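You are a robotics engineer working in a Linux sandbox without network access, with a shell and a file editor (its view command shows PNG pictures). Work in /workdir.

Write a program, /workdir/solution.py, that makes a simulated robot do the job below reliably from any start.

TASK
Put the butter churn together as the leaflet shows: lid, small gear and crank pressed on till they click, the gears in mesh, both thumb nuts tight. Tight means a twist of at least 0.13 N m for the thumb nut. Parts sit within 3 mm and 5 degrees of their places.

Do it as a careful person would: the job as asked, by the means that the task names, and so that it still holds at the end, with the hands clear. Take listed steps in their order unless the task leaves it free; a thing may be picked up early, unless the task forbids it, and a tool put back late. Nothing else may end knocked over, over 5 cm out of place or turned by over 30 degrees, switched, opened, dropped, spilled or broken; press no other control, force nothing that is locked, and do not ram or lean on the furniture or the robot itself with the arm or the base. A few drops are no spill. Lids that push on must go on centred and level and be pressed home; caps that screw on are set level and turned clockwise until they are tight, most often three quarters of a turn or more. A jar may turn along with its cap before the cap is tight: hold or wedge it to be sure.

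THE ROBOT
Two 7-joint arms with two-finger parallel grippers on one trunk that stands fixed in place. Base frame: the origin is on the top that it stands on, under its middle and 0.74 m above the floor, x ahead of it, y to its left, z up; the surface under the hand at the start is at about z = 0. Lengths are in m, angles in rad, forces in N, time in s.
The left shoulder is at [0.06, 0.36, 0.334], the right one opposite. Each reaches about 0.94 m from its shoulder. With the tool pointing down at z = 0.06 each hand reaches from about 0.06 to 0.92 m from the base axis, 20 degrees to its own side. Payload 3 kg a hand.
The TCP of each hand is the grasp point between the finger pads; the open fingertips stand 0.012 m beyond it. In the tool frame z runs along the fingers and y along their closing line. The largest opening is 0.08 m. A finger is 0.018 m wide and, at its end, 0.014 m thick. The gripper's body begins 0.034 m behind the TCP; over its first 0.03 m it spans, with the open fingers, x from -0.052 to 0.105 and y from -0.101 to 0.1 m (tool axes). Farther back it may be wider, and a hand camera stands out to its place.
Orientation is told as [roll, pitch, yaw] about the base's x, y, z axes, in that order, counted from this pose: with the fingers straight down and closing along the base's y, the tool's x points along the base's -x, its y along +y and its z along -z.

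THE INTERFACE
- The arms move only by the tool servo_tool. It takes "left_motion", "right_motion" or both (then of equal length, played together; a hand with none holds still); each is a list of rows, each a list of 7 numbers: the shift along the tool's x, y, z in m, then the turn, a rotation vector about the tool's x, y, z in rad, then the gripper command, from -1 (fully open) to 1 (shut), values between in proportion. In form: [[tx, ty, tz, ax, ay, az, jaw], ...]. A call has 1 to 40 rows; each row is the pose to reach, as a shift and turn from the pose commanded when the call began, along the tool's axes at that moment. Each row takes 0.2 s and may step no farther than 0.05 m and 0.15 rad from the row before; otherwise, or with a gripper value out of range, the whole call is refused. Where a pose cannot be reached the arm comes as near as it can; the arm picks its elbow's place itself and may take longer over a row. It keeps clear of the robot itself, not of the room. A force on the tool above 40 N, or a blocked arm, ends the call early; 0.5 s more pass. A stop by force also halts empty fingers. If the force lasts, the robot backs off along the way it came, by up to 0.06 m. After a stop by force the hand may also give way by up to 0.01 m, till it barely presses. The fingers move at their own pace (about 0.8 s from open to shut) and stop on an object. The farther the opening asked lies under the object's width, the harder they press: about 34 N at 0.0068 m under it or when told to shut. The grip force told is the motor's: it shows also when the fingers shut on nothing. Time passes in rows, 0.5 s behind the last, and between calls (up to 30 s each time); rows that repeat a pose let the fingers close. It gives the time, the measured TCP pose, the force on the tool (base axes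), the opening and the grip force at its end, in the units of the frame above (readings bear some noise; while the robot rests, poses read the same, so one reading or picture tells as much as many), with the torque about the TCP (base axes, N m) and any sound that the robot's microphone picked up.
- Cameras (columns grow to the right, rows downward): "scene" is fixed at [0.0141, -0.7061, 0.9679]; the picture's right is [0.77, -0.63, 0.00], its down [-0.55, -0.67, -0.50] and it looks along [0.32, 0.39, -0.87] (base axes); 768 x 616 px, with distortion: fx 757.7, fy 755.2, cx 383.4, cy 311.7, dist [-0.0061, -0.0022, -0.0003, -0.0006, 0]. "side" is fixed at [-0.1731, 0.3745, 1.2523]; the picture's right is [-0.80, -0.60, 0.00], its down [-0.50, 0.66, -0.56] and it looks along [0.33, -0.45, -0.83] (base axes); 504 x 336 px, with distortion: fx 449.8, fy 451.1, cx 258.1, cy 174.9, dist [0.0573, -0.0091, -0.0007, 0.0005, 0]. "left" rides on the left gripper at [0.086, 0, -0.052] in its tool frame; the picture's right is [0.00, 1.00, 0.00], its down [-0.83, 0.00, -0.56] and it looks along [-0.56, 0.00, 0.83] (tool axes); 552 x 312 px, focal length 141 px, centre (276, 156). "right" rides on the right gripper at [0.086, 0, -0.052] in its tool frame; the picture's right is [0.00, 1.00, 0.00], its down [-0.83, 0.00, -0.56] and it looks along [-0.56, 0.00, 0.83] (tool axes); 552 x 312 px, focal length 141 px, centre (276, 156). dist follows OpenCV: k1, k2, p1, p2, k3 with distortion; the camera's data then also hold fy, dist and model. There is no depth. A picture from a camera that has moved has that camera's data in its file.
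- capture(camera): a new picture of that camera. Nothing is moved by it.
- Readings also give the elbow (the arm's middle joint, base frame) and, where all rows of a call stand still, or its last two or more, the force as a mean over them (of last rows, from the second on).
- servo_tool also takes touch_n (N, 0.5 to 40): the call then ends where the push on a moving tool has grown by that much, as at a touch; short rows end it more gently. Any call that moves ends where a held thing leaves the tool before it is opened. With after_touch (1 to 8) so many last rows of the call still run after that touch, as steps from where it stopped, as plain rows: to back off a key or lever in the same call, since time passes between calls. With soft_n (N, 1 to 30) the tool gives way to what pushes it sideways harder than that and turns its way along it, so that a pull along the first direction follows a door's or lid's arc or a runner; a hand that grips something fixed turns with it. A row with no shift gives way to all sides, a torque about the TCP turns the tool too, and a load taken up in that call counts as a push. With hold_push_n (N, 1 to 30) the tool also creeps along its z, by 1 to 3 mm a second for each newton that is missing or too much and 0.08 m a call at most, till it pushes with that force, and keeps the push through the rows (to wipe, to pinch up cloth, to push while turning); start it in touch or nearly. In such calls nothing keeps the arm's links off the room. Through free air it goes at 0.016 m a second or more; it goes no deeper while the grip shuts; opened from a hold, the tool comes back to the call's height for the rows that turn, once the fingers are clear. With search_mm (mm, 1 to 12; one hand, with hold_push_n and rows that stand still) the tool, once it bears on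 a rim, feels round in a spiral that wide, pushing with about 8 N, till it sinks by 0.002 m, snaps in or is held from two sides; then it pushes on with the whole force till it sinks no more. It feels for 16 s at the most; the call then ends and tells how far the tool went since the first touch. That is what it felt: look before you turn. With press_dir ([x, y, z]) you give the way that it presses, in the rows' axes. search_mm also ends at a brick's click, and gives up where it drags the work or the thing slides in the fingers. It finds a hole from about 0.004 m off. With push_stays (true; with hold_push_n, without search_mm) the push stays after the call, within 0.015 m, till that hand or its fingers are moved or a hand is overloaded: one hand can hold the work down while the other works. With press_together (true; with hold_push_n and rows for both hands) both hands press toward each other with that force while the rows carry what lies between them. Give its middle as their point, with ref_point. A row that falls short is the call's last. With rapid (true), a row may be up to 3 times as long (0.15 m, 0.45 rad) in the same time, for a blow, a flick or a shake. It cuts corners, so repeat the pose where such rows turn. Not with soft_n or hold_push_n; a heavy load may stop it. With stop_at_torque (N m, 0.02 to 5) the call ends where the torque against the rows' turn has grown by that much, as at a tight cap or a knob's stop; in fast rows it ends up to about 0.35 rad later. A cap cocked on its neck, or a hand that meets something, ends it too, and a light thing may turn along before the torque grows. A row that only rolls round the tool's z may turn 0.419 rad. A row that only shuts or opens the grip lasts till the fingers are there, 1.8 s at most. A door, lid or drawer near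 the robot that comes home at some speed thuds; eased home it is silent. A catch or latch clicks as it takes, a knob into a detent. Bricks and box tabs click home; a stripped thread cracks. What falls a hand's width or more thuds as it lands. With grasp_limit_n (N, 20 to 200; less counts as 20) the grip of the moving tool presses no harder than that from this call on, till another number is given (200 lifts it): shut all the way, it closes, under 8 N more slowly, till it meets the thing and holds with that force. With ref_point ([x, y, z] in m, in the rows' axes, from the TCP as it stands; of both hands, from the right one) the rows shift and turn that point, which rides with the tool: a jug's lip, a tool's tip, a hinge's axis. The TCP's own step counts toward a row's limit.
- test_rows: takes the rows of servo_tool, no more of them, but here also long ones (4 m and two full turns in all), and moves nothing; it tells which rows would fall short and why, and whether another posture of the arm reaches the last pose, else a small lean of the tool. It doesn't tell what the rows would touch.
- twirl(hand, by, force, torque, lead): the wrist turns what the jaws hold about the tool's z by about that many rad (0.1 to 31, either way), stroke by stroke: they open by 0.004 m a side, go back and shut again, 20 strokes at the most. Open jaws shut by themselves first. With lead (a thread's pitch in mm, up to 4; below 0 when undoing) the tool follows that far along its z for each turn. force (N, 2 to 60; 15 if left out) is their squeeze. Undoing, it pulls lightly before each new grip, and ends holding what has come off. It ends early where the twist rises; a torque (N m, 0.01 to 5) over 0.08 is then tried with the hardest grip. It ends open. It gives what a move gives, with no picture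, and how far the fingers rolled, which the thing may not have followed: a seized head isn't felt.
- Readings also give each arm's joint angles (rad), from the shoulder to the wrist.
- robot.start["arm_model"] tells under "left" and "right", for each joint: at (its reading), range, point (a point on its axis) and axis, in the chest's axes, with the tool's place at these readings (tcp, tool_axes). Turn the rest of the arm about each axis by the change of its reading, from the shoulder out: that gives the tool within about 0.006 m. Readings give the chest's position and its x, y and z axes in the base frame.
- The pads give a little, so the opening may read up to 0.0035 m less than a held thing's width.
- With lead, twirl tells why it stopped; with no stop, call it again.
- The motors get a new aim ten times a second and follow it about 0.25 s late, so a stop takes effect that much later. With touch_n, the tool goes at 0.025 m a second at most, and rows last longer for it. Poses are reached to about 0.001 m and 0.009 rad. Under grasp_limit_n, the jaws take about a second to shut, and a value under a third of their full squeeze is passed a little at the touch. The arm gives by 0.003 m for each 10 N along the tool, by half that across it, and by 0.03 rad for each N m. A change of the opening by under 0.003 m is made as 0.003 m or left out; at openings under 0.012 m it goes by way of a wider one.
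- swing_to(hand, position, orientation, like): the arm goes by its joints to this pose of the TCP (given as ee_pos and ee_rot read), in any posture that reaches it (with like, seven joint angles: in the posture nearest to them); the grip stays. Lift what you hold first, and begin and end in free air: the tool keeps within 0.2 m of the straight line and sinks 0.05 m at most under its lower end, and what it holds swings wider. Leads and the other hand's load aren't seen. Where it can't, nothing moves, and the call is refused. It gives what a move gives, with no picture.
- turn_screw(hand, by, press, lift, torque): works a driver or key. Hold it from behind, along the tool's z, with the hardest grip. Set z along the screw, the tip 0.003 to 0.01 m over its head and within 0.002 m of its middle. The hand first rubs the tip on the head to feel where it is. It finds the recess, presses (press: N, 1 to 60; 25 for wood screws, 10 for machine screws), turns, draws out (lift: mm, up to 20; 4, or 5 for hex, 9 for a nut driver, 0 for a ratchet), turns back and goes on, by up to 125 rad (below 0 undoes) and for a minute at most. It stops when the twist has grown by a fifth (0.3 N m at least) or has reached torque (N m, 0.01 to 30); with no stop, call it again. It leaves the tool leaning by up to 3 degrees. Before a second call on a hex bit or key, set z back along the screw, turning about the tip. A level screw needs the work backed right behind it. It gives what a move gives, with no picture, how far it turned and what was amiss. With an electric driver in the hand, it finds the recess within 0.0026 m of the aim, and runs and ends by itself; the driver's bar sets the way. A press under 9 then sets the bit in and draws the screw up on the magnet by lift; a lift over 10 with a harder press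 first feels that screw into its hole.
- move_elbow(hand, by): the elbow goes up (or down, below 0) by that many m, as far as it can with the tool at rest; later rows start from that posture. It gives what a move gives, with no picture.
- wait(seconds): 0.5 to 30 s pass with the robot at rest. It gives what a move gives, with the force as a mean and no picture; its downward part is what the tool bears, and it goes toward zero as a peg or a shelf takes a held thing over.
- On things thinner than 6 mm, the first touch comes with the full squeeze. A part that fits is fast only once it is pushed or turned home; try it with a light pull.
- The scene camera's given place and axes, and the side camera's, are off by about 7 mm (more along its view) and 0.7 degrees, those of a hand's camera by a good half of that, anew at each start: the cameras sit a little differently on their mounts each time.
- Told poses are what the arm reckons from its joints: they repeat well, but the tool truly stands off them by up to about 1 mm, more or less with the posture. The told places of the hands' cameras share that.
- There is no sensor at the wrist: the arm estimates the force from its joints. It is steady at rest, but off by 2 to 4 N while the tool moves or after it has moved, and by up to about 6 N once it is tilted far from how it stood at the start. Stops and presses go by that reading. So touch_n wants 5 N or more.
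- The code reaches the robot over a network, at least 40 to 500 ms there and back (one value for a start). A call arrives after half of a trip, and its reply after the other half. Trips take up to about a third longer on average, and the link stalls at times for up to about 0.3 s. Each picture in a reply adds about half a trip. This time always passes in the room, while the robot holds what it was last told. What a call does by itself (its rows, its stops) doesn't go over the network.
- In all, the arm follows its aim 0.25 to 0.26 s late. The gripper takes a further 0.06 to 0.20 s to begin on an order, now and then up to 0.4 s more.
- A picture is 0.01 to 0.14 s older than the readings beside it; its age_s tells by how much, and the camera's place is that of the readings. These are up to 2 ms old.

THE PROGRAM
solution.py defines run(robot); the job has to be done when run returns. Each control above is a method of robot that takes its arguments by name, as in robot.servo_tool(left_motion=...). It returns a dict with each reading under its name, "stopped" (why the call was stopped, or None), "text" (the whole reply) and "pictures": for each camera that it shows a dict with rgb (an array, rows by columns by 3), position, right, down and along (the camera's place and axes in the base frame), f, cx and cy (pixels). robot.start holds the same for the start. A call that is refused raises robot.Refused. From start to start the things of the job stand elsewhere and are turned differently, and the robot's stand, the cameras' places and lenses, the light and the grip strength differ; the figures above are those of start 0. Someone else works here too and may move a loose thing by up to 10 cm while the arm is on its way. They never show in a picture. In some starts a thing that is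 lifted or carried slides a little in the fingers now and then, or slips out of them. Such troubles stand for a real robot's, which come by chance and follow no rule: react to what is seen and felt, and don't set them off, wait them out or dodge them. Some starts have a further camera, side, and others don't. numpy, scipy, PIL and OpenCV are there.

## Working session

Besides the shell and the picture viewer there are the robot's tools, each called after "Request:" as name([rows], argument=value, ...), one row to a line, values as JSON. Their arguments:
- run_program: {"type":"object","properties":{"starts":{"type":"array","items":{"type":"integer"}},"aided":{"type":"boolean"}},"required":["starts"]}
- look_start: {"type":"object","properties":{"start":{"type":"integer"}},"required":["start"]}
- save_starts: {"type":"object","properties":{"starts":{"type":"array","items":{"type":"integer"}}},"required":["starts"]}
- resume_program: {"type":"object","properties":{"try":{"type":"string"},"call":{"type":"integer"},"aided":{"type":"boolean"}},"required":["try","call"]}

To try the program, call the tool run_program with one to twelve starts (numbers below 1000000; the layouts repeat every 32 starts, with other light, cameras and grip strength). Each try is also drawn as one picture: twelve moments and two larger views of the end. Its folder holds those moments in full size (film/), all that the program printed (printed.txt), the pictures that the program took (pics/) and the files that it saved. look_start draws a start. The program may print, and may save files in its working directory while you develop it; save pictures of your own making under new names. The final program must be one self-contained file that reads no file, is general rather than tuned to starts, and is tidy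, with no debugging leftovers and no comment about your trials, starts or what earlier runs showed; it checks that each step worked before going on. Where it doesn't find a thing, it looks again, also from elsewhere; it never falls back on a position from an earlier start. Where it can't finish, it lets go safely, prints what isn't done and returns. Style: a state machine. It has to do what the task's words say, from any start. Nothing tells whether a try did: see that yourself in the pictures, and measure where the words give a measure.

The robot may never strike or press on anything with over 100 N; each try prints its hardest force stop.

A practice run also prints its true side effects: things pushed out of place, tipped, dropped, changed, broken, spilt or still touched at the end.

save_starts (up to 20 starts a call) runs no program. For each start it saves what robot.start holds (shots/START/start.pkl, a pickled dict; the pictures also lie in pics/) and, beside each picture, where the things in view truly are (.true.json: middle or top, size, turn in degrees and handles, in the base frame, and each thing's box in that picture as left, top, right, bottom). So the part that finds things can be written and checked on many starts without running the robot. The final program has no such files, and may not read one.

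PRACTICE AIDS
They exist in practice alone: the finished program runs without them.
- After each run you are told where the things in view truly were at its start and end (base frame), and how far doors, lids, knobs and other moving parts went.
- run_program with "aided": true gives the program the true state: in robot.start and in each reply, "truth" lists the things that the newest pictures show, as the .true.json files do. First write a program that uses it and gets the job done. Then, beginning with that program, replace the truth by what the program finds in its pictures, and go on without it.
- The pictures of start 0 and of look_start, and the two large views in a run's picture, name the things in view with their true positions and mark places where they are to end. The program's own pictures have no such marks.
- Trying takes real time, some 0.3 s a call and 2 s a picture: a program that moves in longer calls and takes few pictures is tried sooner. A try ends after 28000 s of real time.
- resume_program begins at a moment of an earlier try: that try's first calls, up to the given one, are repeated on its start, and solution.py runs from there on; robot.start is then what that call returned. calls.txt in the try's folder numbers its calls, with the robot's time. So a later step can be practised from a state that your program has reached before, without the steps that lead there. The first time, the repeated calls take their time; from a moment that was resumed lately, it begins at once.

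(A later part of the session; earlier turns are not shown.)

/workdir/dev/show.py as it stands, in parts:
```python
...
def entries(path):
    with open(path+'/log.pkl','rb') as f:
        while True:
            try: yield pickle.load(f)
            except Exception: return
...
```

```bash
cd /workdir; export OMP_NUM_THREADS=1; cat dev/show.py; ls runs/024_start108; python dev/show.py runs/024_start108 "state|seat|stroke|firm|height|take" 0 2000 | cut -c1-260 | tail -150
```

```text
import sys,pickle,numpy as np
np.set_printoptions(precision=1,suppress=True,linewidth=200)
def entries(path):
    with open(path+'/log.pkl','rb') as f:
        while True:
            try: yield pickle.load(f)
            except Exception: return
def fmt(w):
    if isinstance(w,np.ndarray) and w.shape==(4,4): return str((w[:3,3]*1e3).round(1))
    if isinstance(w,list) and w and isinstance(w[0],(tuple,np.ndarray)): return ''
    if isinstance(w,np.ndarray): return np.array2string(w,precision=2)
    return str(w).replace('np.float64','').replace('np.float32','')
if __name__=='__main__':
    path=sys.argv[1]; keys=sys.argv[2].split(',') if len(sys.argv)>2 and sys.argv[2] else None; lo=int(sys.argv[3]) if len(sys.argv)>3 else 0; hi=int(sys.argv[4]) if len(sys.argv)>4 else 1e9
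    line=''
    for n,name,kw,r in entries(path):
        if not lo<=n<=hi: continue
        if name=='note':
            if r[1]=='state':
                if r[2] in('PLAN','RECOVER','SURVEY'): print(line); line=''
                line+=f' <{r[2]}{r[3] if r[2]=="PLAN" else ""} c{n} t{r[0]}>'
            elif keys is None or r[1] in keys: line+=' '+' '.join(map(fmt,r[1:]))+';'
        elif keys and 'calls' in keys and name!='capture':
            s='left' if 'left_motion' in kw or kw.get('hand')=='left' else 'right'
            line+=f"\n  {n} {name[:5]} {s[0]} {len(kw.get(s+'_motion',[]))} { {k:v for k,v in kw.items() if k not in ('left_motion','right_motion','hand','position','orientation','like')} } p={np.array(r[s+'_ee_pos'])*1e3} r={np.degrees(r[s+'_ee_rot'])} F={np.array(r[s+'_wrist_force'])} Mz={r[s+'_moment'][2]:.2f} g={r[s+'_finger_gap']*1e3:.1f} {(r['stopped'] or '')[:50]}"
    print(line)
calls.txt
film
film.png
log.pkl
pics
printed.txt
solution.py
 <START c0 t0>
 <SURVEY c2 t3>
 <PLAN0 c27 t47> <PICK c27 t47> <AIM c38 t86> <SEAT c45 t96> <CHECK c46 t104>
 <PLAN1 c51 t109> <PICK c51 t109> <AIM c61 t124> <SEAT c69 t134> <PRESS c70 t138> <MAKE_ROOM c71 t142> <CHECK c72 t148>
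 <PLAN2 c76 t152> <PICK c76 t152> <STAGE c86 t169>
 <PLAN2 c95 t184> <PICK c95 t184>
 <RECOVER c105 t198>
 <SURVEY c107 t200>
 <PLAN2 c166 t305> <PICK c166 t305> <AIM c177 t350> <SEAT c184 t362> <PRESS c185 t365> <CHECK c186 t368>
 <PLAN3 c190 t372> <PICK c190 t372> <AIM c205 t402> <SEAT c211 t411> <CHECK c212 t414>
 <PLAN4 c216 t418> <PICK c216 t418> <AIM c226 t432> <SEAT c232 t440> <CHECK c233 t446>
 <PLAN5 c237 t450> <PICK c237 t450> <STAGE c251 t481>
 <PLAN5 c259 t494> <PICK c259 t494> <AIM c269 t506> <SEAT c277 t518> <CHECK c278 t525>
 <PLAN6 c282 t529> <PICK c282 t529> <AIM c292 t544> <SEAT c298 t555> <CHECK c299 t560>
 <PLAN7 c303 t563> <PICK c303 t563> <AIM c314 t579> <SEAT c321 t592> <TIGHTEN c322 t594> <CHECK c516 t822>
 <PLAN8 c519 t825> <PICK c519 t825> <STAGE c530 t840>
 <PLAN8 c539 t858> <PICK c539 t858> <AIM c550 t871> <SEAT c556 t884> <TIGHTEN c557 t886> <CHECK c643 t980>
 <RECOVER c645 t981> <REGRIP c647 t984> <SEAT c655 t994> <TIGHTEN c656 t995> <CHECK c692 t1039>
 <RECOVER c694 t1040> <REGRIP c696 t1043> <SEAT c704 t1054> <TIGHTEN c705 t1055>
 <RECOVER c719 t1086> <REGRIP c721 t1088>
 <RECOVER c726 t1098>
 <SURVEY c728 t1101>
 <PLAN8 c856 t1384>
 <RECOVER c856 t1384>
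 <SURVEY c856 t1384>
 <PLAN8 c988 t1698>
 <RECOVER c988 t1698>
 <SURVEY c988 t1698>
 <PLAN8 c1116 t1990>
 <RECOVER c1116 t1990> <FINISH c1116 t1990>
```

```bash
cd /workdir; export OMP_NUM_THREADS=1; python dev/show.py runs/024_start108 "seat,stroke,firm,height,take,hold,aim,locate" 303 730 | sed 's/;/;\n/g' | cut -c1-330
```

```text
 <PLAN7 c303 t563> <PICK c303 t563> locate thumb nut [(1.73), (1.49)] [ 397.2 -332.4    0. ] 0;
 locate thumb nut [(1.72), (1.28)] [ 397.2 -332.7    0. ] 0;
 take 24.2 [ 0.8 -0.  15.2];
 <AIM c314 t579> hold 1.44 1.49 [0.6 0.1 0. ] [-2.2  0.2  1.8] [ 0. -1.  0.];
 locate churn [(1.32), (1.22)] [371.8  14.3   0. ] 0;
 hold 1.57 1.61 [-0.7  0.   0. ] [-2.6  0.1  1.1] [ 0. -1.  0.];
 locate churn [(1.28), (1.29)] [371.9  14.3   0. ] 0;
 aim [-0.4  0.2  0.4];
 <SEAT c321 t592> seat thumb nut 6.4 0;
 <TIGHTEN c322 t594> stroke 4.9 False 0.26 6 23.9;
 stroke 5.3 True 0.05 1 23.9;
 firm 0.09 [ 0.    0.    0.04  0.01 -0.05 -0.14  0.02 -0.05  0.    0.23  0.13  0.1 ] 19 0.1;
 stroke 6.7 False 0.19 19 23.7;
 stroke 7.8 True 0.22 -1 23.7;
 firm 0.09 [ 0.    0.07  0.15  0.08  0.17  0.2   0.12  0.1  -0.07  0.05  0.12  0.04  0.14  0.11  0.19  0.23] 15 0.0;
 stroke 9.2 False 0.32 15 23.7;
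 stroke 14.1 False 0.36 6 23.9;
 stroke 19.0 False 0.01 6 23.7;
 stroke 23.1 True 0.05 -1 23.9;
 firm 0.14 [ 0.    0.16  0.11  0.14  0.04 -0.05  0.05  0.1  -0.04 -0.06 -0.13 -0.1   0.03] 16 0.6;
 stroke 24.7 False 0.17 16 23.7;
 stroke 25.5 True 0.21 0 23.7;
 firm 0.14 [ 0.   -0.09  0.04  0.08  0.06 -0.03 -0.15 -0.06  0.04  0.01 -0.01] 21 0.3;
 stroke 27.0 False 0.13 21 23.7;
 stroke 31.9 False 0.19 5 23.7;
 stroke 33.0 True 0.1 0 23.9;
 firm 0.12 [ 0.    0.02  0.17  0.14  0.1   0.05  0.04 -0.05  0.2   0.03  0.02  0.11  0.07] 18 0.4;
 stroke 34.5 False 0.19 18 23.7;
 firm 0.11 [ 0.   -0.04 -0.03 -0.13 -0.04  0.03  0.07  0.13  0.2   0.2   0.27  0.28  0.23] 17 0.6;
 stroke 35.8 False 0.34 17 23.7;
 <CHECK c516 t822> height 1.52 [-0.3  0.2 -0.1];

 <PLAN8 c519 t825> <PICK c519 t825> locate thumb nut [(1.87), (1.69)] [ 297.6 -286.4    0. ] 0;
 locate thumb nut [(1.73), (1.26)] [ 296.9 -286.6    0. ] 0;
 take 23.9 [-6.9 -0.  17.9];
 <STAGE c530 t840> hold 1.52 1.63 [0.5 0.1 0. ] [1.7 0.1 1.2] [  0. -13.   0.];
 hold 1.76 1.79 [-0.9  0.2  0. ] [-1.9  0.2  0.8] [ 0. -2.  0.];

 <PLAN8 c539 t858> <PICK c539 t858> locate thumb nut [(1.78), (1.34)] [ 209.7 -229.2    0. ] 0;
 locate thumb nut [(1.77), (1.32)] [ 209.9 -229.1    0. ] 0;
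 take 23.9 [ 0.4  0.  14.6];
 <AIM c550 t871> hold 1.62 1.67 [0.5 0.4 0. ] [-1.5  0.5  1.2] [ 0. -1.  0.];
 locate churn [(1.24), (1.26)] [374.1  14.7   0. ] 0;
 hold 1.66 1.68 [-0.2  0.   0. ] [-2.1 -0.   1.1] [ 0. -1.  0.];
 locate churn [(1.14), (1.16)] [374.2  14.8   0. ] 0;
 aim [ 0.5 -0.5 -0.1];
 <SEAT c556 t884> seat thumb nut 6.2 -2;
 <TIGHTEN c557 t886> stroke 0.9 True 0.42 0 23.9;
 firm 0.05 [ 0.    0.1   0.03  0.17  0.07  0.12  0.1   0.09  0.06  0.11  0.13  0.1   0.09 -0.01] 20 0.7;
 stroke 2.3 False 0.04 20 23.7;
 stroke 5.1 True 0.12 0 23.7;
 firm 0.07 [ 0.   -0.04  0.05 -0.05  0.04 -0.01  0.11  0.11  0.01  0.08  0.12  0.11] 18 0.6;
 stroke 6.5 False 0.18 18 23.7;
 stroke 9.5 True 0.15 -1 23.7;
 firm 0.06 [0.   0.06 0.19 0.17 0.29 0.34 0.27 0.23 0.13] 20 1.2;
 stroke 9.9 False 0.19 20 24.2;
 <CHECK c643 t980> height 1.5 [ 0.2 -0.3  3.7];

 <RECOVER c645 t981> <REGRIP c647 t984> height 1.44 [-0.  -0.1  1.2];
 take 24.2 [ 0.5 -0.  14.5];
 <SEAT c655 t994> seat thumb nut 1.2 -3;
 <TIGHTEN c656 t995> stroke 14.8 False 0.31 8 24.2;
 stroke 15.0 True 0.2 -1 23.7;
 firm 0.1 [0.   0.08 0.06 0.08 0.07 0.14 0.16 0.21 0.2  0.18 0.17 0.22 0.19] 17 -0.3;
 stroke 16.0 False 0.29 17 23.7;
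 <CHECK c692 t1039> height 1.56 [ 0.1 -0.1  3. ];

 <RECOVER c694 t1040> <REGRIP c696 t1043> height 1.51 [-0.3  0.   1.5];
 take 23.7 [ 0.6 -0.  14.3];
 <SEAT c704 t1054> seat thumb nut 1.2 -1;
 <TIGHTEN c705 t1055> stroke 20.9 False 0.02 8 23.7;
 stroke 25.7 False 0.23 3 24.2;
 stroke 30.6 False 0.12 0 0.0;

 <RECOVER c719 t1086> <REGRIP c721 t1088> height 0.42 [ 0.   0.2 18.6];

 <RECOVER c726 t1098>
 <SURVEY c728 t1101>
```

```bash
cd /workdir; export OMP_NUM_THREADS=1; python dev/show.py runs/024_start105 "seat,stroke,firm,height,take,hold,aim" 280 620 | sed 's/;/;\n/g' | cut -c1-330 | tail -110
```

```text
 <PLAN7 c309 t523> <PICK c309 t523> take 23.7 [-11.7  -0.   13.5];
 <STAGE c320 t565> hold 1.66 1.68 [ 0.3 -0.1  0. ] [-0.8 -0.1  0.9] [ 0. -2.  0.];
 hold 1.9 1.91 [-0.6  0.4  0. ] [-1.5  0.4  0.7] [ 0. -2.  0.];

 <PLAN7 c328 t577> <PICK c328 t577> take 23.7 [-0.  -0.  14.8];
 <AIM c338 t590> hold 1.62 1.67 [ 0.9 -0.5  0. ] [-1.  -0.7  1.3] [ 0. -1.  0.];
 hold 1.62 1.67 [-0.3  0.1  0. ] [-1.9  0.   1. ] [ 0. -2.  0.];
 aim [ 0.9 -0.7  0.7];
 <SEAT c345 t602> seat thumb nut 6.1 1;
 <TIGHTEN c346 t605> stroke 4.8 False 0.18 8 23.6;
 stroke 9.6 False 0.13 10 23.8;
 stroke 10.2 True 0.01 3 24.0;
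 firm 0.04 [ 0.   -0.03  0.08  0.22  0.15  0.2   0.15  0.11  0.16  0.25  0.22] 20 1.5;
 stroke 11.0 False 0.26 20 23.5;
 <CHECK c384 t652> height 1.66 [0.  0.1 3.3];

 <RECOVER c386 t653> <REGRIP c388 t655> height 1.71 [0.1 0.2 1.8];
 take 24.1 [ 0.2 -0.1 14.5];
 <SEAT c396 t664> seat thumb nut 1.7 3;
 <TIGHTEN c397 t665> stroke 15.8 False 0.22 7 24.1;
 stroke 20.6 False 0.14 8 24.0;
 stroke 21.1 True 0.12 1 23.7;
 firm 0.1 [ 0.    0.09  0.03  0.15  0.03 -0.06 -0.06 -0.   -0.03 -0.02  0.13  0.05] 18 1.1;
 stroke 22.6 False 0.15 18 23.5;
 stroke 23.2 True 0.12 0 23.6;
 firm 0.13 [0.   0.06 0.18 0.15 0.11 0.13 0.17 0.23 0.25 0.26] 18 1.7;
 stroke 23.8 False 0.39 18 21.2;

 <RECOVER c462 t738> <REGRIP c464 t742> height 1.55 [0.5 0.2 1.7];
 take 24.0 [-1.   0.  14.6];
 <SEAT c472 t751> seat thumb nut 1.7 2;
 <TIGHTEN c473 t752> stroke 28.7 False 0.12 8 23.9;
 stroke 31.2 True 0.01 2 23.5;
 firm 0.04 [ 0.    0.   -0.07  0.14  0.08  0.05 -0.08 -0.07 -0.13  0.    0.03  0.01] 19 1.2;
 stroke 32.7 False 0.05 19 23.6;
 stroke 33.9 False 0.1 11 23.8;
 firm 0.12 [ 0.    0.07  0.07  0.17  0.15  0.07  0.06  0.07  0.01 -0.01  0.04  0.09  0.03 -0.04  0.07  0.13  0.05  0.06 -0.02 -0.09  0.07 -0.03 -0.03  0.02 -0.04  0.    0.13  0.1   0.13  0.24  0.3   0.33  0.2 ] 20 1.5;
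 stroke 37.6 False 0.32 20 23.5;
 <CHECK c556 t835> height 1.41 [ 0.2 -0.2 -0.3];

 <PLAN8 c559 t837>
 <RECOVER c559 t837>
 <SURVEY c561 t839>
```

```bash
cd /workdir; cat > dev/t28.py <<'E'
import sys,numpy as np
sys.path.insert(0,'/workdir/dev')
from show import entries
np.set_printoptions(precision=1,suppress=True,linewidth=220)
path,lo,hi=sys.argv[1],int(sys.argv[2]),int(sys.argv[3])
for n,name,kw,r in entries(path):
    if not lo<=n<=hi: continue
    if name=='note':
        if r[1] in('state',): print('   ',r[2])
        continue
    s='left' if 'left_motion' in kw or kw.get('hand')=='left' or kw.get('camera')=='left' else 'right'
    T=r.get('truth') or []
    if n==lo and len(sys.argv)>4: print(T)
    p=np.array(r[s+'_ee_pos'])
    out=''
    for t in T:
        if t['name'] in('thumb nut','butter churn jar','gear bridge') :
            m=np.array(t.get('middle',t.get('top')))
            if t['name']=='thumb nut' and np.linalg.norm(m-p)>0.06: continue
            out+=f" {t['name'][-3:]} {m*1e3} {t.get('turn',t.get('turn_deg'))}"
    m=kw.get(s+'_motion',[])
    print(n,name[:5],s[0],len(m),(np.round(m[-1][5],2) if m else ''),f"p={p*1e3} r={np.degrees(r[s+'_ee_rot'])} F={np.array(r[s+'_wrist_force'])} Mz={r[s+'_moment'][2]:.2f} g={r[s+'_finger_gap']*1e3:.1f}",out,(r['stopped'] or '')[:25])
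E
python dev/t28.py runs/024_start108 550 650 x | cut -c1-260 | head -120
```

```text
[{'name': 'butter churn jar', 'centre': [0.374, 0.015, 0.063], 'size': [0.116, 0.116, 0.125], 'yaw': -96.0, 'tilt': 0, 'foot_top_z': [0.0, 0.125]}, {'name': 'maple paddle', 'centre': [0.375, 0.015, 0.082], 'size': [0.103, 0.103, 0.148], 'yaw': -44.0, 'tilt': 0Traceback (most recent call last):
  File "/workdir/dev/t28.py", line 20, in <module>
    out+=f" {t['name'][-3:]} {m*1e3} {t.get('turn',t.get('turn_deg'))}"
                              ~^~~~
TypeError: unsupported operand type(s) for *: 'NoneType' and 'float'
```

```bash
cd /workdir; sed -i "s/m=np.array(t.get('middle',t.get('top')))/m=np.array(t['centre'])/; s/{t.get('turn',t.get('turn_deg'))}/{t['yaw']:.0f},{t['tilt']}/" dev/t28.py; python dev/t28.py runs/024_start108 550 650  | cut -c1-230 | head -120
```

```text
550 servo l 2 -0.0 p=[ 209.4 -228.8   70.1] r=[  0.   -0.2 164.6] F=[-0.8 -1.1 -1. ] Mz=0.24 g=23.9  jar [374.  15.  63.] -96,0 dge [355.  13. 166.] 96,1 nut [ 210. -229.   62.] -82,0 
    AIM
551 swing l 0  p=[379.  -26.8 260.4] r=[ 0.1 -0.5 34.7] F=[ 0.6 -1.  -1.3] Mz=0.20 g=23.9  jar [374.  15.  63.] -96,0 dge [355.  13. 166.] 96,1 nut [379. -27. 252.] 149,0 
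552 servo l 1 -0.0 p=[379.2 -26.7 260. ] r=[-0.2  0.2 35.2] F=[ 0.7 -0.7 -0.4] Mz=0.17 g=23.9  jar [374.  15.  63.] -96,0 dge [355.  13. 166.] 96,1 nut [379. -27. 252.] 149,0 Traceback (most recent call last):
  File "/workdir/dev/t28.py", line 14, in <module>
    p=np.array(r[s+'_ee_pos'])
               ~^^^^^^^^^^^^^
KeyError: 'left_ee_pos'
```

```bash
cd /workdir; sed -i "s/^    T=r.get('truth') or \[\]/    if name=='capture': continue\n    T=r.get('truth') or []/" dev/t28.py; python dev/t28.py runs/024_start108 550 650  | cut -c1-230 | head -120
```

```text
550 servo l 2 -0.0 p=[ 209.4 -228.8   70.1] r=[  0.   -0.2 164.6] F=[-0.8 -1.1 -1. ] Mz=0.24 g=23.9  jar [374.  15.  63.] -96,0 dge [355.  13. 166.] 96,1 nut [ 210. -229.   62.] -82,0 
    AIM
551 swing l 0  p=[379.  -26.8 260.4] r=[ 0.1 -0.5 34.7] F=[ 0.6 -1.  -1.3] Mz=0.20 g=23.9  jar [374.  15.  63.] -96,0 dge [355.  13. 166.] 96,1 nut [379. -27. 252.] 149,0 
552 servo l 1 -0.0 p=[379.2 -26.7 260. ] r=[-0.2  0.2 35.2] F=[ 0.7 -0.7 -0.4] Mz=0.17 g=23.9  jar [374.  15.  63.] -96,0 dge [355.  13. 166.] 96,1 nut [379. -27. 252.] 149,0 
554 servo l 3 0.0 p=[379.2 -26.5 215.7] r=[ 0.  -0.4 35.2] F=[-1.3 -0.3 -0.6] Mz=0.17 g=23.9  jar [374.  15.  63.] -96,0 dge [355.  13. 166.] 96,1 nut [379. -27. 208.] 149,0 
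556 servo l 2 0.0 p=[379.3 -26.7 205.7] r=[ 0.  -0.4 35.2] F=[-0.4 -1.9 -1.7] Mz=0.25 g=23.9  jar [374.  15.  63.] -96,0 dge [355.  13. 166.] 96,1 nut [379. -27. 198.] 149,0 
    SEAT
557 servo l 11 0.0 p=[379.3 -26.9 191.8] r=[ 0.  -0.4 35.2] F=[-0.9  0.  -1.7] Mz=0.18 g=23.9  jar [374.  15.  63.] -96,0 dge [355.  13. 166.] 96,1 nut [379. -27. 184.] 149,0 stopped in row 9 (left ha
    TIGHTEN
558 servo l 1 0.0 p=[379.2 -26.9 191.8] r=[ 0.  -0.4 35.2] F=[-0.9 -0.4 -1.9] Mz=0.16 g=36.8  jar [374.  15.  63.] -96,0 dge [355.  13. 166.] 96,1 nut [379. -27. 184.] 149,0 
559 servo l 2 0.0 p=[379.4 -27.  191.8] r=[ 0.2  0.1 35.2] F=[-0.8 -0.4 -2. ] Mz=0.12 g=36.8  jar [374.  15.  63.] -96,0 dge [355.  13. 166.] 96,1 nut [379. -27. 184.] 149,0 
560 servo l 19 4.9 p=[379.4 -27.2 191.5] r=[ -0.2  -0.2 -13.6] F=[ 0.2 -1.  -0.3] Mz=0.42 g=23.9  jar [374.  15.  63.] -96,0 dge [355.  13. 166.] 96,1 nut [379. -27. 184.] 100,0 stopped in row 6 (left ha
561 servo l 1 0.0 p=[379.4 -27.2 191.4] r=[ -0.2  -0.2 -13.6] F=[ 0.  -0.7 -0.6] Mz=0.38 g=36.8  jar [374.  15.  63.] -96,0 dge [355.  13. 166.] 96,1 nut [379. -27. 184.] 100,0 
562 servo l 3 -0.86 p=[379.2 -27.4 191.3] r=[-0.2  0.1 35.7] F=[-0.6 -1.  -0.2] Mz=0.08 g=36.8  jar [374.  15.  63.] -96,0 dge [355.  13. 166.] 96,1 nut [379. -27. 184.] 100,0 
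563 servo l 2 0.01 p=[379.3 -26.3 191.4] r=[-0.2  0.1 34.9] F=[ 0.2 -1.1 -0.5] Mz=0.09 g=36.8  jar [374.  15.  63.] -96,0 dge [355.  13. 166.] 96,1 nut [379. -27. 184.] 100,0 
564 servo l 2 -0.0 p=[378.  -27.6 191.8] r=[ 0.3 -0.1 34.9] F=[-0.5 -0.1  0.1] Mz=-0.03 g=36.8  jar [374.  15.  63.] -96,0 dge [355.  13. 166.] 96,1 nut [379. -27. 184.] 100,0 
565 servo l 2 -0.0 p=[378.7 -26.2 191.8] r=[-0.2  0.1 35.4] F=[-0.4 -0.3 -1.4] Mz=0.04 g=36.8  jar [374.  15.  63.] -96,0 dge [355.  13. 166.] 96,1 nut [379. -27. 184.] 100,0 
566 servo l 1 0.0 p=[378.7 -26.2 191.8] r=[-0.2  0.1 35.4] F=[-0.5 -0.2 -1.6] Mz=0.04 g=36.8  jar [374.  15.  63.] -96,0 dge [355.  13. 166.] 96,1 nut [379. -27. 184.] 100,0 
567 servo l 1 0.0 p=[378.7 -26.2 191.8] r=[-0.2  0.1 35.4] F=[-0.5 -0.1 -1.4] Mz=0.02 g=36.8  jar [374.  15.  63.] -96,0 dge [355.  13. 166.] 96,1 nut [379. -27. 184.] 100,0 
568 servo l 1 0.0 p=[378.7 -26.2 191.8] r=[-0.2  0.1 35.4] F=[-0.5  0.  -1.6] Mz=0.02 g=36.8  jar [374.  15.  63.] -96,0 dge [355.  13. 166.] 96,1 nut [379. -27. 184.] 100,0 
569 servo l 1 0.0 p=[378.7 -26.2 191.8] r=[-0.2  0.1 35.4] F=[-0.4  0.  -1.6] Mz=0.03 g=36.8  jar [374.  15.  63.] -96,0 dge [355.  13. 166.] 96,1 nut [379. -27. 184.] 100,0 
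570 servo l 1 0.0 p=[378.7 -26.2 191.9] r=[-0.2  0.1 35.4] F=[-0.5 -0.3 -1.6] Mz=0.03 g=36.8  jar [374.  15.  63.] -96,0 dge [355.  13. 166.] 96,1 nut [379. -27. 184.] 100,0 
571 servo l 1 0.0 p=[378.7 -26.2 191.8] r=[-0.2  0.1 35.4] F=[-0.4 -0.1 -1.5] Mz=0.03 g=36.8  jar [374.  15.  63.] -96,0 dge [355.  13. 166.] 96,1 nut [379. -27. 184.] 100,0 
572 servo l 1 0.0 p=[378.7 -26.2 191.8] r=[-0.2  0.1 35.4] F=[-0.5 -0.1 -1.5] Mz=0.03 g=36.8  jar [374.  15.  63.] -96,0 dge [355.  13. 166.] 96,1 nut [379. -27. 184.] 100,0 
573 servo l 1 0.0 p=[378.7 -26.2 191.8] r=[-0.2  0.1 35.4] F=[-0.5 -0.2 -1.5] Mz=0.03 g=36.8  jar [374.  15.  63.] -96,0 dge [355.  13. 166.] 96,1 nut [379. -27. 184.] 100,0 
574 servo l 2 0.0 p=[379.3 -27.1 191.7] r=[-0.3  0.1 35.4] F=[-3.2  3.5 10.9] Mz=0.04 g=23.9  jar [374.  15.  63.] -96,0 dge [355.  12. 166.] 96,1 nut [379. -27. 183.] 100,0 
575 servo l 1 0.14 p=[379.3 -27.  191.2] r=[-0.4 -0.1 27. ] F=[-2.5  0.1 17.8] Mz=0.15 g=23.9  jar [374.  15.  63.] -96,0 dge [355.  12. 166.] 96,1 nut [379. -27. 183.] 93,0 
576 servo l 1 0.14 p=[379.1 -27.3 191.1] r=[-0.2 -0.3 18.9] F=[-1.   1.9 13.8] Mz=0.08 g=23.9  jar [374.  14.  63.] -96,0 dge [355.  12. 166.] 96,2 nut [379. -27. 183.] 85,0 
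577 servo l 1 0.14 p=[379.5 -27.2 190.2] r=[-0.2 -0.2 10.6] F=[-2.2  3.  13.7] Mz=0.22 g=23.7  jar [374.  14.  63.] -96,0 dge [355.  12. 166.] 96,2 nut [379. -27. 183.] 79,0 
578 servo l 1 0.1 p=[379.6 -27.2 190.1] r=[-0.3 -0.1  4.9] F=[-2.2  1.3 15.1] Mz=0.12 g=23.7  jar [374.  14.  63.] -96,0 dge [355.  12. 166.] 96,1 nut [379. -27. 183.] 74,0 
579 servo l 1 0.08 p=[379.6 -27.3 190.1] r=[-0.3 -0.3  0.5] F=[-6.5  1.4 16.4] Mz=0.17 g=23.7  jar [374.  14.  63.] -96,0 dge [355.  12. 166.] 96,1 nut [379. -27. 183.] 70,0 
580 servo l 1 0.11 p=[379.6 -27.4 190.1] r=[-0.3 -0.5 -5.8] F=[-2.   3.7 17.5] Mz=0.15 g=23.7  jar [374.  14.  63.] -96,0 dge [355.  12. 166.] 96,2 nut [379. -27. 183.] 64,0 
581 servo l 1 0.09 p=[379.5 -27.5 190. ] r=[ -0.2  -0.5 -10.9] F=[-1.6  3.9 17.6] Mz=0.14 g=23.7  jar [374.  14.  63.] -96,0 dge [355.  12. 166.] 96,2 nut [379. -27. 183.] 59,0 
582 servo l 1 0.11 p=[379.5 -27.5 190. ] r=[ -0.2  -0.6 -17.2] F=[-1.   3.5 18. ] Mz=0.11 g=23.7  jar [374.  14.  63.] -96,0 dge [355.  12. 166.] 96,2 nut [379. -27. 183.] 53,0 
583 servo l 1 0.13 p=[379.6 -27.6 190. ] r=[ -0.2  -0.6 -24.6] F=[-1.4  3.  17.5] Mz=0.16 g=23.7  jar [375.  14.  63.] -96,0 dge [355.  12. 166.] 96,2 nut [379. -27. 183.] 45,0 
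584 servo l 1 0.12 p=[379.6 -27.7 189.9] r=[ -0.1  -0.7 -31.5] F=[-2.8  5.1 21.4] Mz=0.18 g=23.7  jar [375.  14.  63.] -96,0 dge [355.  12. 166.] 96,2 nut [379. -27. 183.] 39,0 
585 servo l 1 0.08 p=[379.5 -27.9 189.9] r=[  0.   -0.5 -35.9] F=[-2.1  3.8 18. ] Mz=0.15 g=23.7  jar [375.  14.  63.] -96,0 dge [355.  12. 166.] 96,2 nut [379. -28. 183.] 35,0 
586 servo l 1 0.08 p=[379.4 -27.8 189.9] r=[ -0.1  -0.8 -40.7] F=[-2.5  2.5 17.9] Mz=0.14 g=23.7  jar [375.  14.  63.] -96,0 dge [355.  12. 166.] 96,2 nut [379. -27. 183.] 30,0 
587 servo l 1 0.11 p=[379.5 -28.  189.9] r=[  0.   -0.5 -46.8] F=[-4.5  3.1 19.6] Mz=0.04 g=23.7  jar [375.  14.  63.] -96,0 dge [355.  12. 166.] 96,1 nut [379. -28. 183.] 24,0 
588 servo l 1 0.0 p=[379.5 -27.9 189.9] r=[  0.   -0.4 -46.8] F=[-1.5 -0.5  8.4] Mz=-0.02 g=23.7  jar [375.  14.  63.] -96,0 dge [355.  12. 166.] 96,1 nut [379. -27. 183.] 25,0 
589 servo l 1 0.0 p=[379.5 -27.7 189.9] r=[  0.   -0.4 -46.8] F=[ 0.4 -0.5  0. ] Mz=-0.01 g=36.6  jar [375.  14.  63.] -96,0 dge [355.  12. 166.] 96,2 nut [379. -27. 183.] 25,0 
590 servo l 4 -1.42 p=[378.9 -27.3 185.8] r=[-0.2  0.  34.6] F=[-1.3 -0.2 -0.8] Mz=0.19 g=36.6  jar [375.  14.  63.] -96,0 dge [355.  12. 166.] 96,2 nut [379. -27. 183.] 25,0 
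591 servo l 2 -0.01 p=[378.6 -26.1 192.3] r=[-0.2  0.  34.9] F=[ 0.1 -1.9 -1. ] Mz=0.05 g=36.6  jar [375.  14.  63.] -96,0 dge [355.  12. 166.] 96,2 nut [379. -27. 183.] 25,0 
592 servo l 2 -0.0 p=[378.6 -27.3 191.4] r=[ 0.3 -0.2 35.4] F=[-0.1 -1.8  0. ] Mz=0.06 g=36.6  jar [375.  14.  63.] -96,0 dge [355.  12. 166.] 96,2 nut [379. -27. 183.] 25,0 
593 servo l 19 4.9 p=[379.2 -27.4 190.5] r=[   0.     0.  -124.9] F=[-0.4  0.1  0.3] Mz=0.12 g=23.7  jar [375.  14.  63.] -96,0 dge [355.  12. 166.] 96,1 nut [379. -27. 183.] -137,0 stopped in row 14 (left h
594 servo l 1 0.0 p=[379.2 -27.4 190.4] r=[   0.     0.  -125.3] F=[-0.3  0.2 -0.4] Mz=0.05 g=36.6  jar [375.  14.  63.] -96,0 dge [355.  12. 166.] 96,1 nut [379. -27. 183.] -138,0 
595 servo l 7 -2.78 p=[379.2 -27.4 190.3] r=[ 0.1 -0.3 34.6] F=[-0.1 -0.4 -2.8] Mz=0.04 g=36.6  jar [375.  14.  63.] -96,0 dge [355.  12. 166.] 96,1 nut [379. -27. 183.] -138,0 
596 servo l 2 -0.01 p=[379.  -27.3 191.4] r=[-0.2  0.4 34.7] F=[-0.1 -0.6 -1.5] Mz=0.08 g=36.6  jar [375.  14.  63.] -96,0 dge [355.  12. 166.] 96,1 nut [379. -27. 183.] -138,0 
597 servo l 1 0.0 p=[379.  -27.3 191.4] r=[-0.2  0.4 34.7] F=[-0.1 -0.4 -1.3] Mz=0.08 g=36.6  jar [375.  14.  63.] -96,0 dge [355.  12. 166.] 96,1 nut [379. -27. 183.] -138,0 
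598 servo l 1 0.0 p=[379.  -27.3 191.4] r=[-0.2  0.4 34.7] F=[-0.1 -0.5 -1.4] Mz=0.07 g=36.6  jar [375.  14.  63.] -96,0 dge [355.  12. 166.] 96,1 nut [379. -27. 183.] -138,0 
599 servo l 1 0.0 p=[379.  -27.3 191.4] r=[-0.2  0.4 34.7] F=[-0.1 -0.4 -1.3] Mz=0.08 g=36.6  jar [375.  14.  63.] -96,0 dge [355.  12. 166.] 96,1 nut [379. -27. 183.] -138,0 
600 servo l 1 0.0 p=[379.  -27.3 191.4] r=[-0.2  0.4 34.7] F=[-0.1 -0.6 -1.1] Mz=0.07 g=36.6  jar [375.  14.  63.] -96,0 dge [355.  12. 166.] 96,1 nut [379. -27. 183.] -138,0 
601 servo l 1 0.0 p=[379.  -27.3 191.4] r=[-0.2  0.4 34.7] F=[ 0.  -0.4 -1.2] Mz=0.06 g=36.6  jar [375.  14.  63.] -96,0 dge [355.  12. 166.] 96,1 nut [379. -27. 183.] -138,0 
602 servo l 1 0.0 p=[379.  -27.3 191.4] r=[-0.2  0.4 34.7] F=[ 0.  -0.5 -1.4] Mz=0.07 g=36.6  jar [375.  14.  63.] -96,0 dge [355.  12. 166.] 96,1 nut [379. -27. 183.] -138,0 
603 servo l 1 0.0 p=[379.  -27.3 191.4] r=[-0.2  0.4 34.7] F=[-0.1 -0.3 -1.4] Mz=0.07 g=36.6  jar [375.  14.  63.] -96,0 dge [355.  12. 166.] 96,1 nut [379. -27. 183.] -138,0 
604 servo l 1 0.0 p=[379.  -27.3 191.4] r=[-0.2  0.4 34.7] F=[ 0.  -0.6 -1.2] Mz=0.08 g=36.6  jar [375.  14.  63.] -96,0 dge [355.  12. 166.] 96,1 nut [379. -27. 183.] -138,0 
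605 servo l 2 0.0 p=[379.2 -27.3 191.2] r=[-0.4  0.4 34.7] F=[-1.1  1.6 12.6] Mz=0.18 g=23.7  jar [374.  14.  63.] -96,0 dge [355.  12. 166.] 96,2 nut [379. -28. 183.] -137,0 
606 servo l 1 0.14 p=[379.4 -27.5 189.9] r=[-0.5  0.1 26.3] F=[ 0.   2.7 11.9] Mz=0.03 g=23.7  jar [374.  14.  63.] -96,0 dge [355.  12. 166.] 96,2 nut [379. -28. 183.] -141,0 
607 servo l 1 0.14 p=[379.5 -27.5 189.7] r=[-0.5  0.2 18.2] F=[-1.3  2.5 17.3] Mz=0.12 g=23.7  jar [374.  14.  63.] -96,0 dge [355.  12. 166.] 96,1 nut [379. -28. 183.] -148,0 
608 servo l 1 0.14 p=[379.4 -27.6 189.6] r=[-0.4 -0.1  9.8] F=[ 2.   2.8 15.9] Mz=0.02 g=23.7  jar [374.  14.  63.] -96,0 dge [355.  12. 166.] 96,2 nut [379. -28. 183.] -157,0 
609 servo l 1 0.14 p=[379.4 -27.6 189.5] r=[-0.4 -0.3  1.5] F=[-1.6  4.1 15.7] Mz=0.11 g=23.7  jar [374.  14.  63.] -96,0 dge [355.  12. 166.] 96,2 nut [379. -28. 183.] -165,0 
610 servo l 1 0.14 p=[379.5 -27.7 189.5] r=[-0.3 -0.3 -6.9] F=[-1.6  4.1 17.7] Mz=0.06 g=23.7  jar [374.  14.  63.] -96,0 dge [355.  12. 166.] 96,2 nut [379. -28. 183.] -173,0 
611 servo l 1 0.14 p=[379.6 -27.7 189.4] r=[ -0.3  -0.3 -15. ] F=[-2.4  2.3 18. ] Mz=0.18 g=23.7  jar [375.  14.  63.] -96,0 dge [355.  12. 166.] 96,1 nut [379. -28. 183.] 179,0 
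612 servo l 1 0.14 p=[379.5 -27.9 189.4] r=[ -0.2  -0.2 -23.4] F=[-2.   3.9 18.1] Mz=0.18 g=23.7  jar [374.  14.  63.] -96,0 dge [355.  12. 166.] 96,2 nut [379. -28. 183.] 171,0 
613 servo l 1 0.08 p=[379.5 -27.9 189.4] r=[ -0.3  -0.4 -28.2] F=[-4.   3.7 18.5] Mz=0.08 g=23.7  jar [374.  14.  63.] -96,0 dge [355.  12. 166.] 96,2 nut [379. -28. 183.] 166,0 
614 servo l 1 0.14 p=[379.5 -28.1 189.3] r=[ -0.2  -0.2 -36. ] F=[-2.3  2.6 19. ] Mz=0.15 g=23.7  jar [375.  14.  63.] -96,0 dge [355.  12. 166.] 96,1 nut [379. -28. 183.] 158,0 
615 servo l 1 0.14 p=[379.5 -28.1 189.3] r=[ -0.2  -0.3 -44.4] F=[-2.9  3.2 19.1] Mz=0.19 g=23.7  jar [375.  14.  63.] -96,0 dge [355.  12. 166.] 96,1 nut [379. -28. 183.] 150,0 
616 servo l 1 0.09 p=[379.4 -28.2 189.3] r=[ -0.1  -0.3 -50.1] F=[-3.2  4.8 18.5] Mz=0.18 g=23.7  jar [375.  14.  63.] -96,0 dge [355.  12. 166.] 96,2 nut [379. -28. 183.] 144,0 
617 servo l 1 0.0 p=[379.4 -28.1 189.3] r=[ -0.2  -0.3 -50.1] F=[0.5 1.2 6.7] Mz=0.16 g=23.7  jar [375.  14.  63.] -96,0 dge [355.  12. 166.] 96,1 nut [379. -28. 183.] 144,0 
618 servo l 1 0.0 p=[379.4 -28.  189.3] r=[ -0.2  -0.3 -50.1] F=[-0.7  1.2 -1.2] Mz=0.15 g=36.6  jar [375.  14.  63.] -96,0 dge [355.  12. 166.] 96,1 nut [379. -28. 183.] 144,0 
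619 servo l 4 -1.47 p=[378.3 -27.6 185.9] r=[ 0.   0.1 34.6] F=[2.6 0.  0.8] Mz=0.22 g=36.6  jar [375.  14.  63.] -96,0 dge [355.  12. 166.] 96,1 nut [379. -28. 183.] 144,0 
620 servo l 2 -0.01 p=[378.7 -26.6 191. ] r=[ 0.   0.1 35.1] F=[ 0.4 -0.6  0. ] Mz=0.09 g=36.6  jar [375.  14.  63.] -96,0 dge [355.  12. 166.] 96,1 nut [379. -28. 183.] 144,0 
621 servo l 19 4.9 p=[378.7 -27.8 190.4] r=[   0.2   -0.4 -133.6] F=[ 1.2 -0.8 -1.3] Mz=0.15 g=23.7  jar [374.  14.  63.] -96,0 dge [355.  12. 166.] 96,1 nut [379. -28. 182.] -26,0 stopped in row 14 (left h
622 servo l 1 0.0 p=[378.7 -27.8 190.3] r=[   0.2   -0.4 -133.6] F=[ 1.3  0.1 -1.4] Mz=0.14 g=36.6  jar [374.  14.  63.] -96,0 dge [355.  12. 166.] 96,1 nut [379. -28. 182.] -26,0 
623 servo l 8 -2.92 p=[378.7 -27.4 190.2] r=[-0.4  0.3 34.2] F=[-0.2  0.2 -0.7] Mz=-0.02 g=36.6  jar [374.  14.  63.] -96,0 dge [355.  12. 166.] 96,1 nut [379. -28. 182.] -26,0 
624 servo l 2 -0.02 p=[378.9 -27.5 190.2] r=[ 0.1  0.1 34.8] F=[-0.2  0.2  0.5] Mz=0.03 g=36.6  jar [374.  14.  63.] -96,0 dge [355.  12. 166.] 96,1 nut [379. -28. 182.] -26,0 
625 servo l 1 0.0 p=[378.9 -27.5 190.2] r=[ 0.1  0.1 34.8] F=[-0.4  0.2  0.5] Mz=0.02 g=36.6  jar [374.  14.  63.] -96,0 dge [355.  12. 166.] 96,1 nut [379. -28. 182.] -26,0 
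626 servo l 1 0.0 p=[378.9 -27.5 190.2] r=[ 0.1  0.1 34.8] F=[-0.3  0.2  0.5] Mz=0.03 g=36.6  jar [374.  14.  63.] -96,0 dge [355.  12. 166.] 96,1 nut [379. -28. 182.] -26,0 
627 servo l 1 0.0 p=[378.9 -27.5 190.2] r=[ 0.1  0.1 34.8] F=[-0.4  0.   0.4] Mz=0.03 g=36.6  jar [374.  14.  63.] -96,0 dge [355.  12. 166.] 96,1 nut [379. -28. 182.] -26,0 
628 servo l 1 0.0 p=[378.9 -27.5 190.2] r=[ 0.1  0.1 34.8] F=[-0.4  0.2  0.6] Mz=0.02 g=36.6  jar [374.  14.  63.] -96,0 dge [355.  12. 166.] 96,1 nut [379. -28. 182.] -26,0 
629 servo l 1 0.0 p=[378.9 -27.5 190.2] r=[ 0.1  0.1 34.8] F=[-0.4  0.1  0.6] Mz=0.02 g=36.6  jar [374.  14.  63.] -96,0 dge [355.  12. 166.] 96,1 nut [379. -28. 182.] -26,0 
630 servo l 1 0.0 p=[378.9 -27.5 190.2] r=[ 0.1  0.1 34.8] F=[-0.3  0.   0.5] Mz=0.01 g=36.6  jar [374.  14.  63.] -96,0 dge [355.  12. 166.] 96,1 nut [379. -28. 182.] -26,0 
631 servo l 1 0.0 p=[378.9 -27.5 190.2] r=[ 0.1  0.1 34.8] F=[-0.3  0.2  0.6] Mz=0.03 g=36.6  jar [374.  14.  63.] -96,0 dge [355.  12. 166.] 96,1 nut [379. -28. 182.] -26,0 
632 servo l 1 0.0 p=[378.9 -27.5 190.2] r=[ 0.1  0.1 34.8] F=[-0.4  0.   0.6] Mz=0.01 g=36.6  jar [374.  14.  63.] -96,0 dge [355.  12. 166.] 96,1 nut [379. -28. 182.] -26,0 
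633 servo l 2 0.0 p=[379.  -27.7 190. ] r=[-0.1  0.1 34.8] F=[-4.7  3.4 18. ] Mz=0.01 g=24.2  jar [374.  14.  63.] -96,0 dge [355.  12. 166.] 96,1 nut [379. -28. 182.] -26,0 
634 servo l 1 0.14 p=[379.  -27.7 189.9] r=[-0.1 -0.1 26.8] F=[-3.6  1.  14.4] Mz=0.12 g=24.2  jar [374.  14.  63.] -96,0 dge [355.  12. 166.] 96,1 nut [379. -28. 182.] -34,0 
635 servo l 1 0.14 p=[378.8 -27.7 189.7] r=[-0.2  0.  18.2] F=[-1.9  1.6 14. ] Mz=0.25 g=24.2  jar [374.  14.  63.] -96,0 dge [355.  12. 166.] 96,1 nut [379. -28. 182.] -42,0 
636 servo l 1 0.07 p=[378.8 -27.8 189.4] r=[-0.2 -0.2 14.6] F=[-4.7  3.  16.2] Mz=0.23 g=24.2  jar [374.  14.  63.] -96,0 dge [355.  12. 166.] 96,1 nut [379. -28. 182.] -46,0 
637 servo l 1 0.03 p=[378.9 -27.8 189.2] r=[-0.1 -0.1 12.9] F=[-5.1  2.6 15.1] Mz=0.35 g=24.2  jar [375.  14.  63.] -96,0 dge [355.  12. 166.] 96,1 nut [379. -28. 182.] -48,0 
638 servo l 1 0.03 p=[379.2 -27.9 189.1] r=[ 0.  -0.1 10.9] F=[-3.9  3.3 14.4] Mz=0.40 g=24.2  jar [375.  14.  63.] -96,0 dge [355.  12. 166.] 96,1 nut [379. -28. 182.] -50,0 
639 servo l 1 0.03 p=[379.1 -27.9 188.8] r=[-0.2 -0.3  9.5] F=[-1.6  3.7 16.7] Mz=0.33 g=24.2  jar [374.  14.  63.] -96,0 dge [355.  12. 166.] 96,2 nut [379. -28. 182.] -51,0 
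640 servo l 1 0.03 p=[379.2 -27.9 188.7] r=[ 0.1 -0.1  7.6] F=[-2.   4.6 17.5] Mz=0.29 g=24.2  jar [374.  14.  63.] -96,0 dge [355.  12. 166.] 96,2 nut [379. -28. 182.] -53,0 
641 servo l 1 0.03 p=[379.1 -27.9 188.7] r=[-0.1 -0.3  5.8] F=[-1.9  3.3 20.1] Mz=0.19 g=24.2  jar [374.  14.  63.] -96,0 dge [355.  12. 166.] 96,2 nut [379. -28. 182.] -55,0 
642 servo l 1 0.0 p=[379.2 -27.8 188.7] r=[-0.2 -0.3  5.8] F=[ 2.3 -0.6  6.1] Mz=0.15 g=24.2  jar [375.  14.  63.] -96,0 dge [355.  12. 166.] 96,2 nut [379. -28. 182.] -55,0 
643 servo l 1 0.0 p=[379.2 -27.7 188.6] r=[-0.1 -0.3  5.8] F=[-0.4  1.  -0.2] Mz=0.21 g=36.1  jar [375.  14.  63.] -96,0 dge [355.  12. 166.] 96,2 nut [379. -28. 182.] -55,0 
    CHECK
644 servo l 1 -0.0 p=[379.  -26.9 225.5] r=[-0.1  0.1  5.8] F=[ 0.2  0.1 -1. ] Mz=0.11 g=36.1  jar [375.  14.  63.] -96,0 dge [355.  12. 166.] 96,2 nut [379. -28. 182.] -55,0 
    RECOVER
646 servo l 1 0.0 p=[378.7 -27.2 225.8] r=[0.1 0.  5.8] F=[-0.7 -0.5 -0.6] Mz=0.09 g=48.1  jar [375.  14.  63.] -96,0 dge [355.  12. 166.] 96,2 nut [379. -28. 182.] -55,0 
647 servo l 1 0.0 p=[378.7 -27.2 260.5] r=[0.1 0.  5.8] F=[-0.9 -0.8 -0.8] Mz=0.12 g=48.1  jar [375.  14.  63.] -96,0 dge [355.  12. 166.] 96,2 
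    REGRIP
648 servo l 1 0.0 p=[378.8 -27.3 260.3] r=[0.1 0.  5.8] F=[-1.  -0.8 -0.4] Mz=0.15 g=36.1  jar [375.  14.  63.] -96,0 dge [355.  12. 166.] 96,2 
649 swing l 0  p=[378.9 -27.2 260.1] r=[ 0.1  0.  35.3] F=[-1.5  0.  -2.2] Mz=0.02 g=36.1  jar [375.  14.  63.] -96,0 dge [355.  12. 166.] 96,2 
650 servo l 1 0.01 p=[378.4 -26.1 259.9] r=[-0.1 -0.5 34.6] F=[-1.7  0.6 -0.3] Mz=-0.06 g=36.1  jar [375.  14.  63.] -96,0 dge [355.  12. 166.] 96,2 
```

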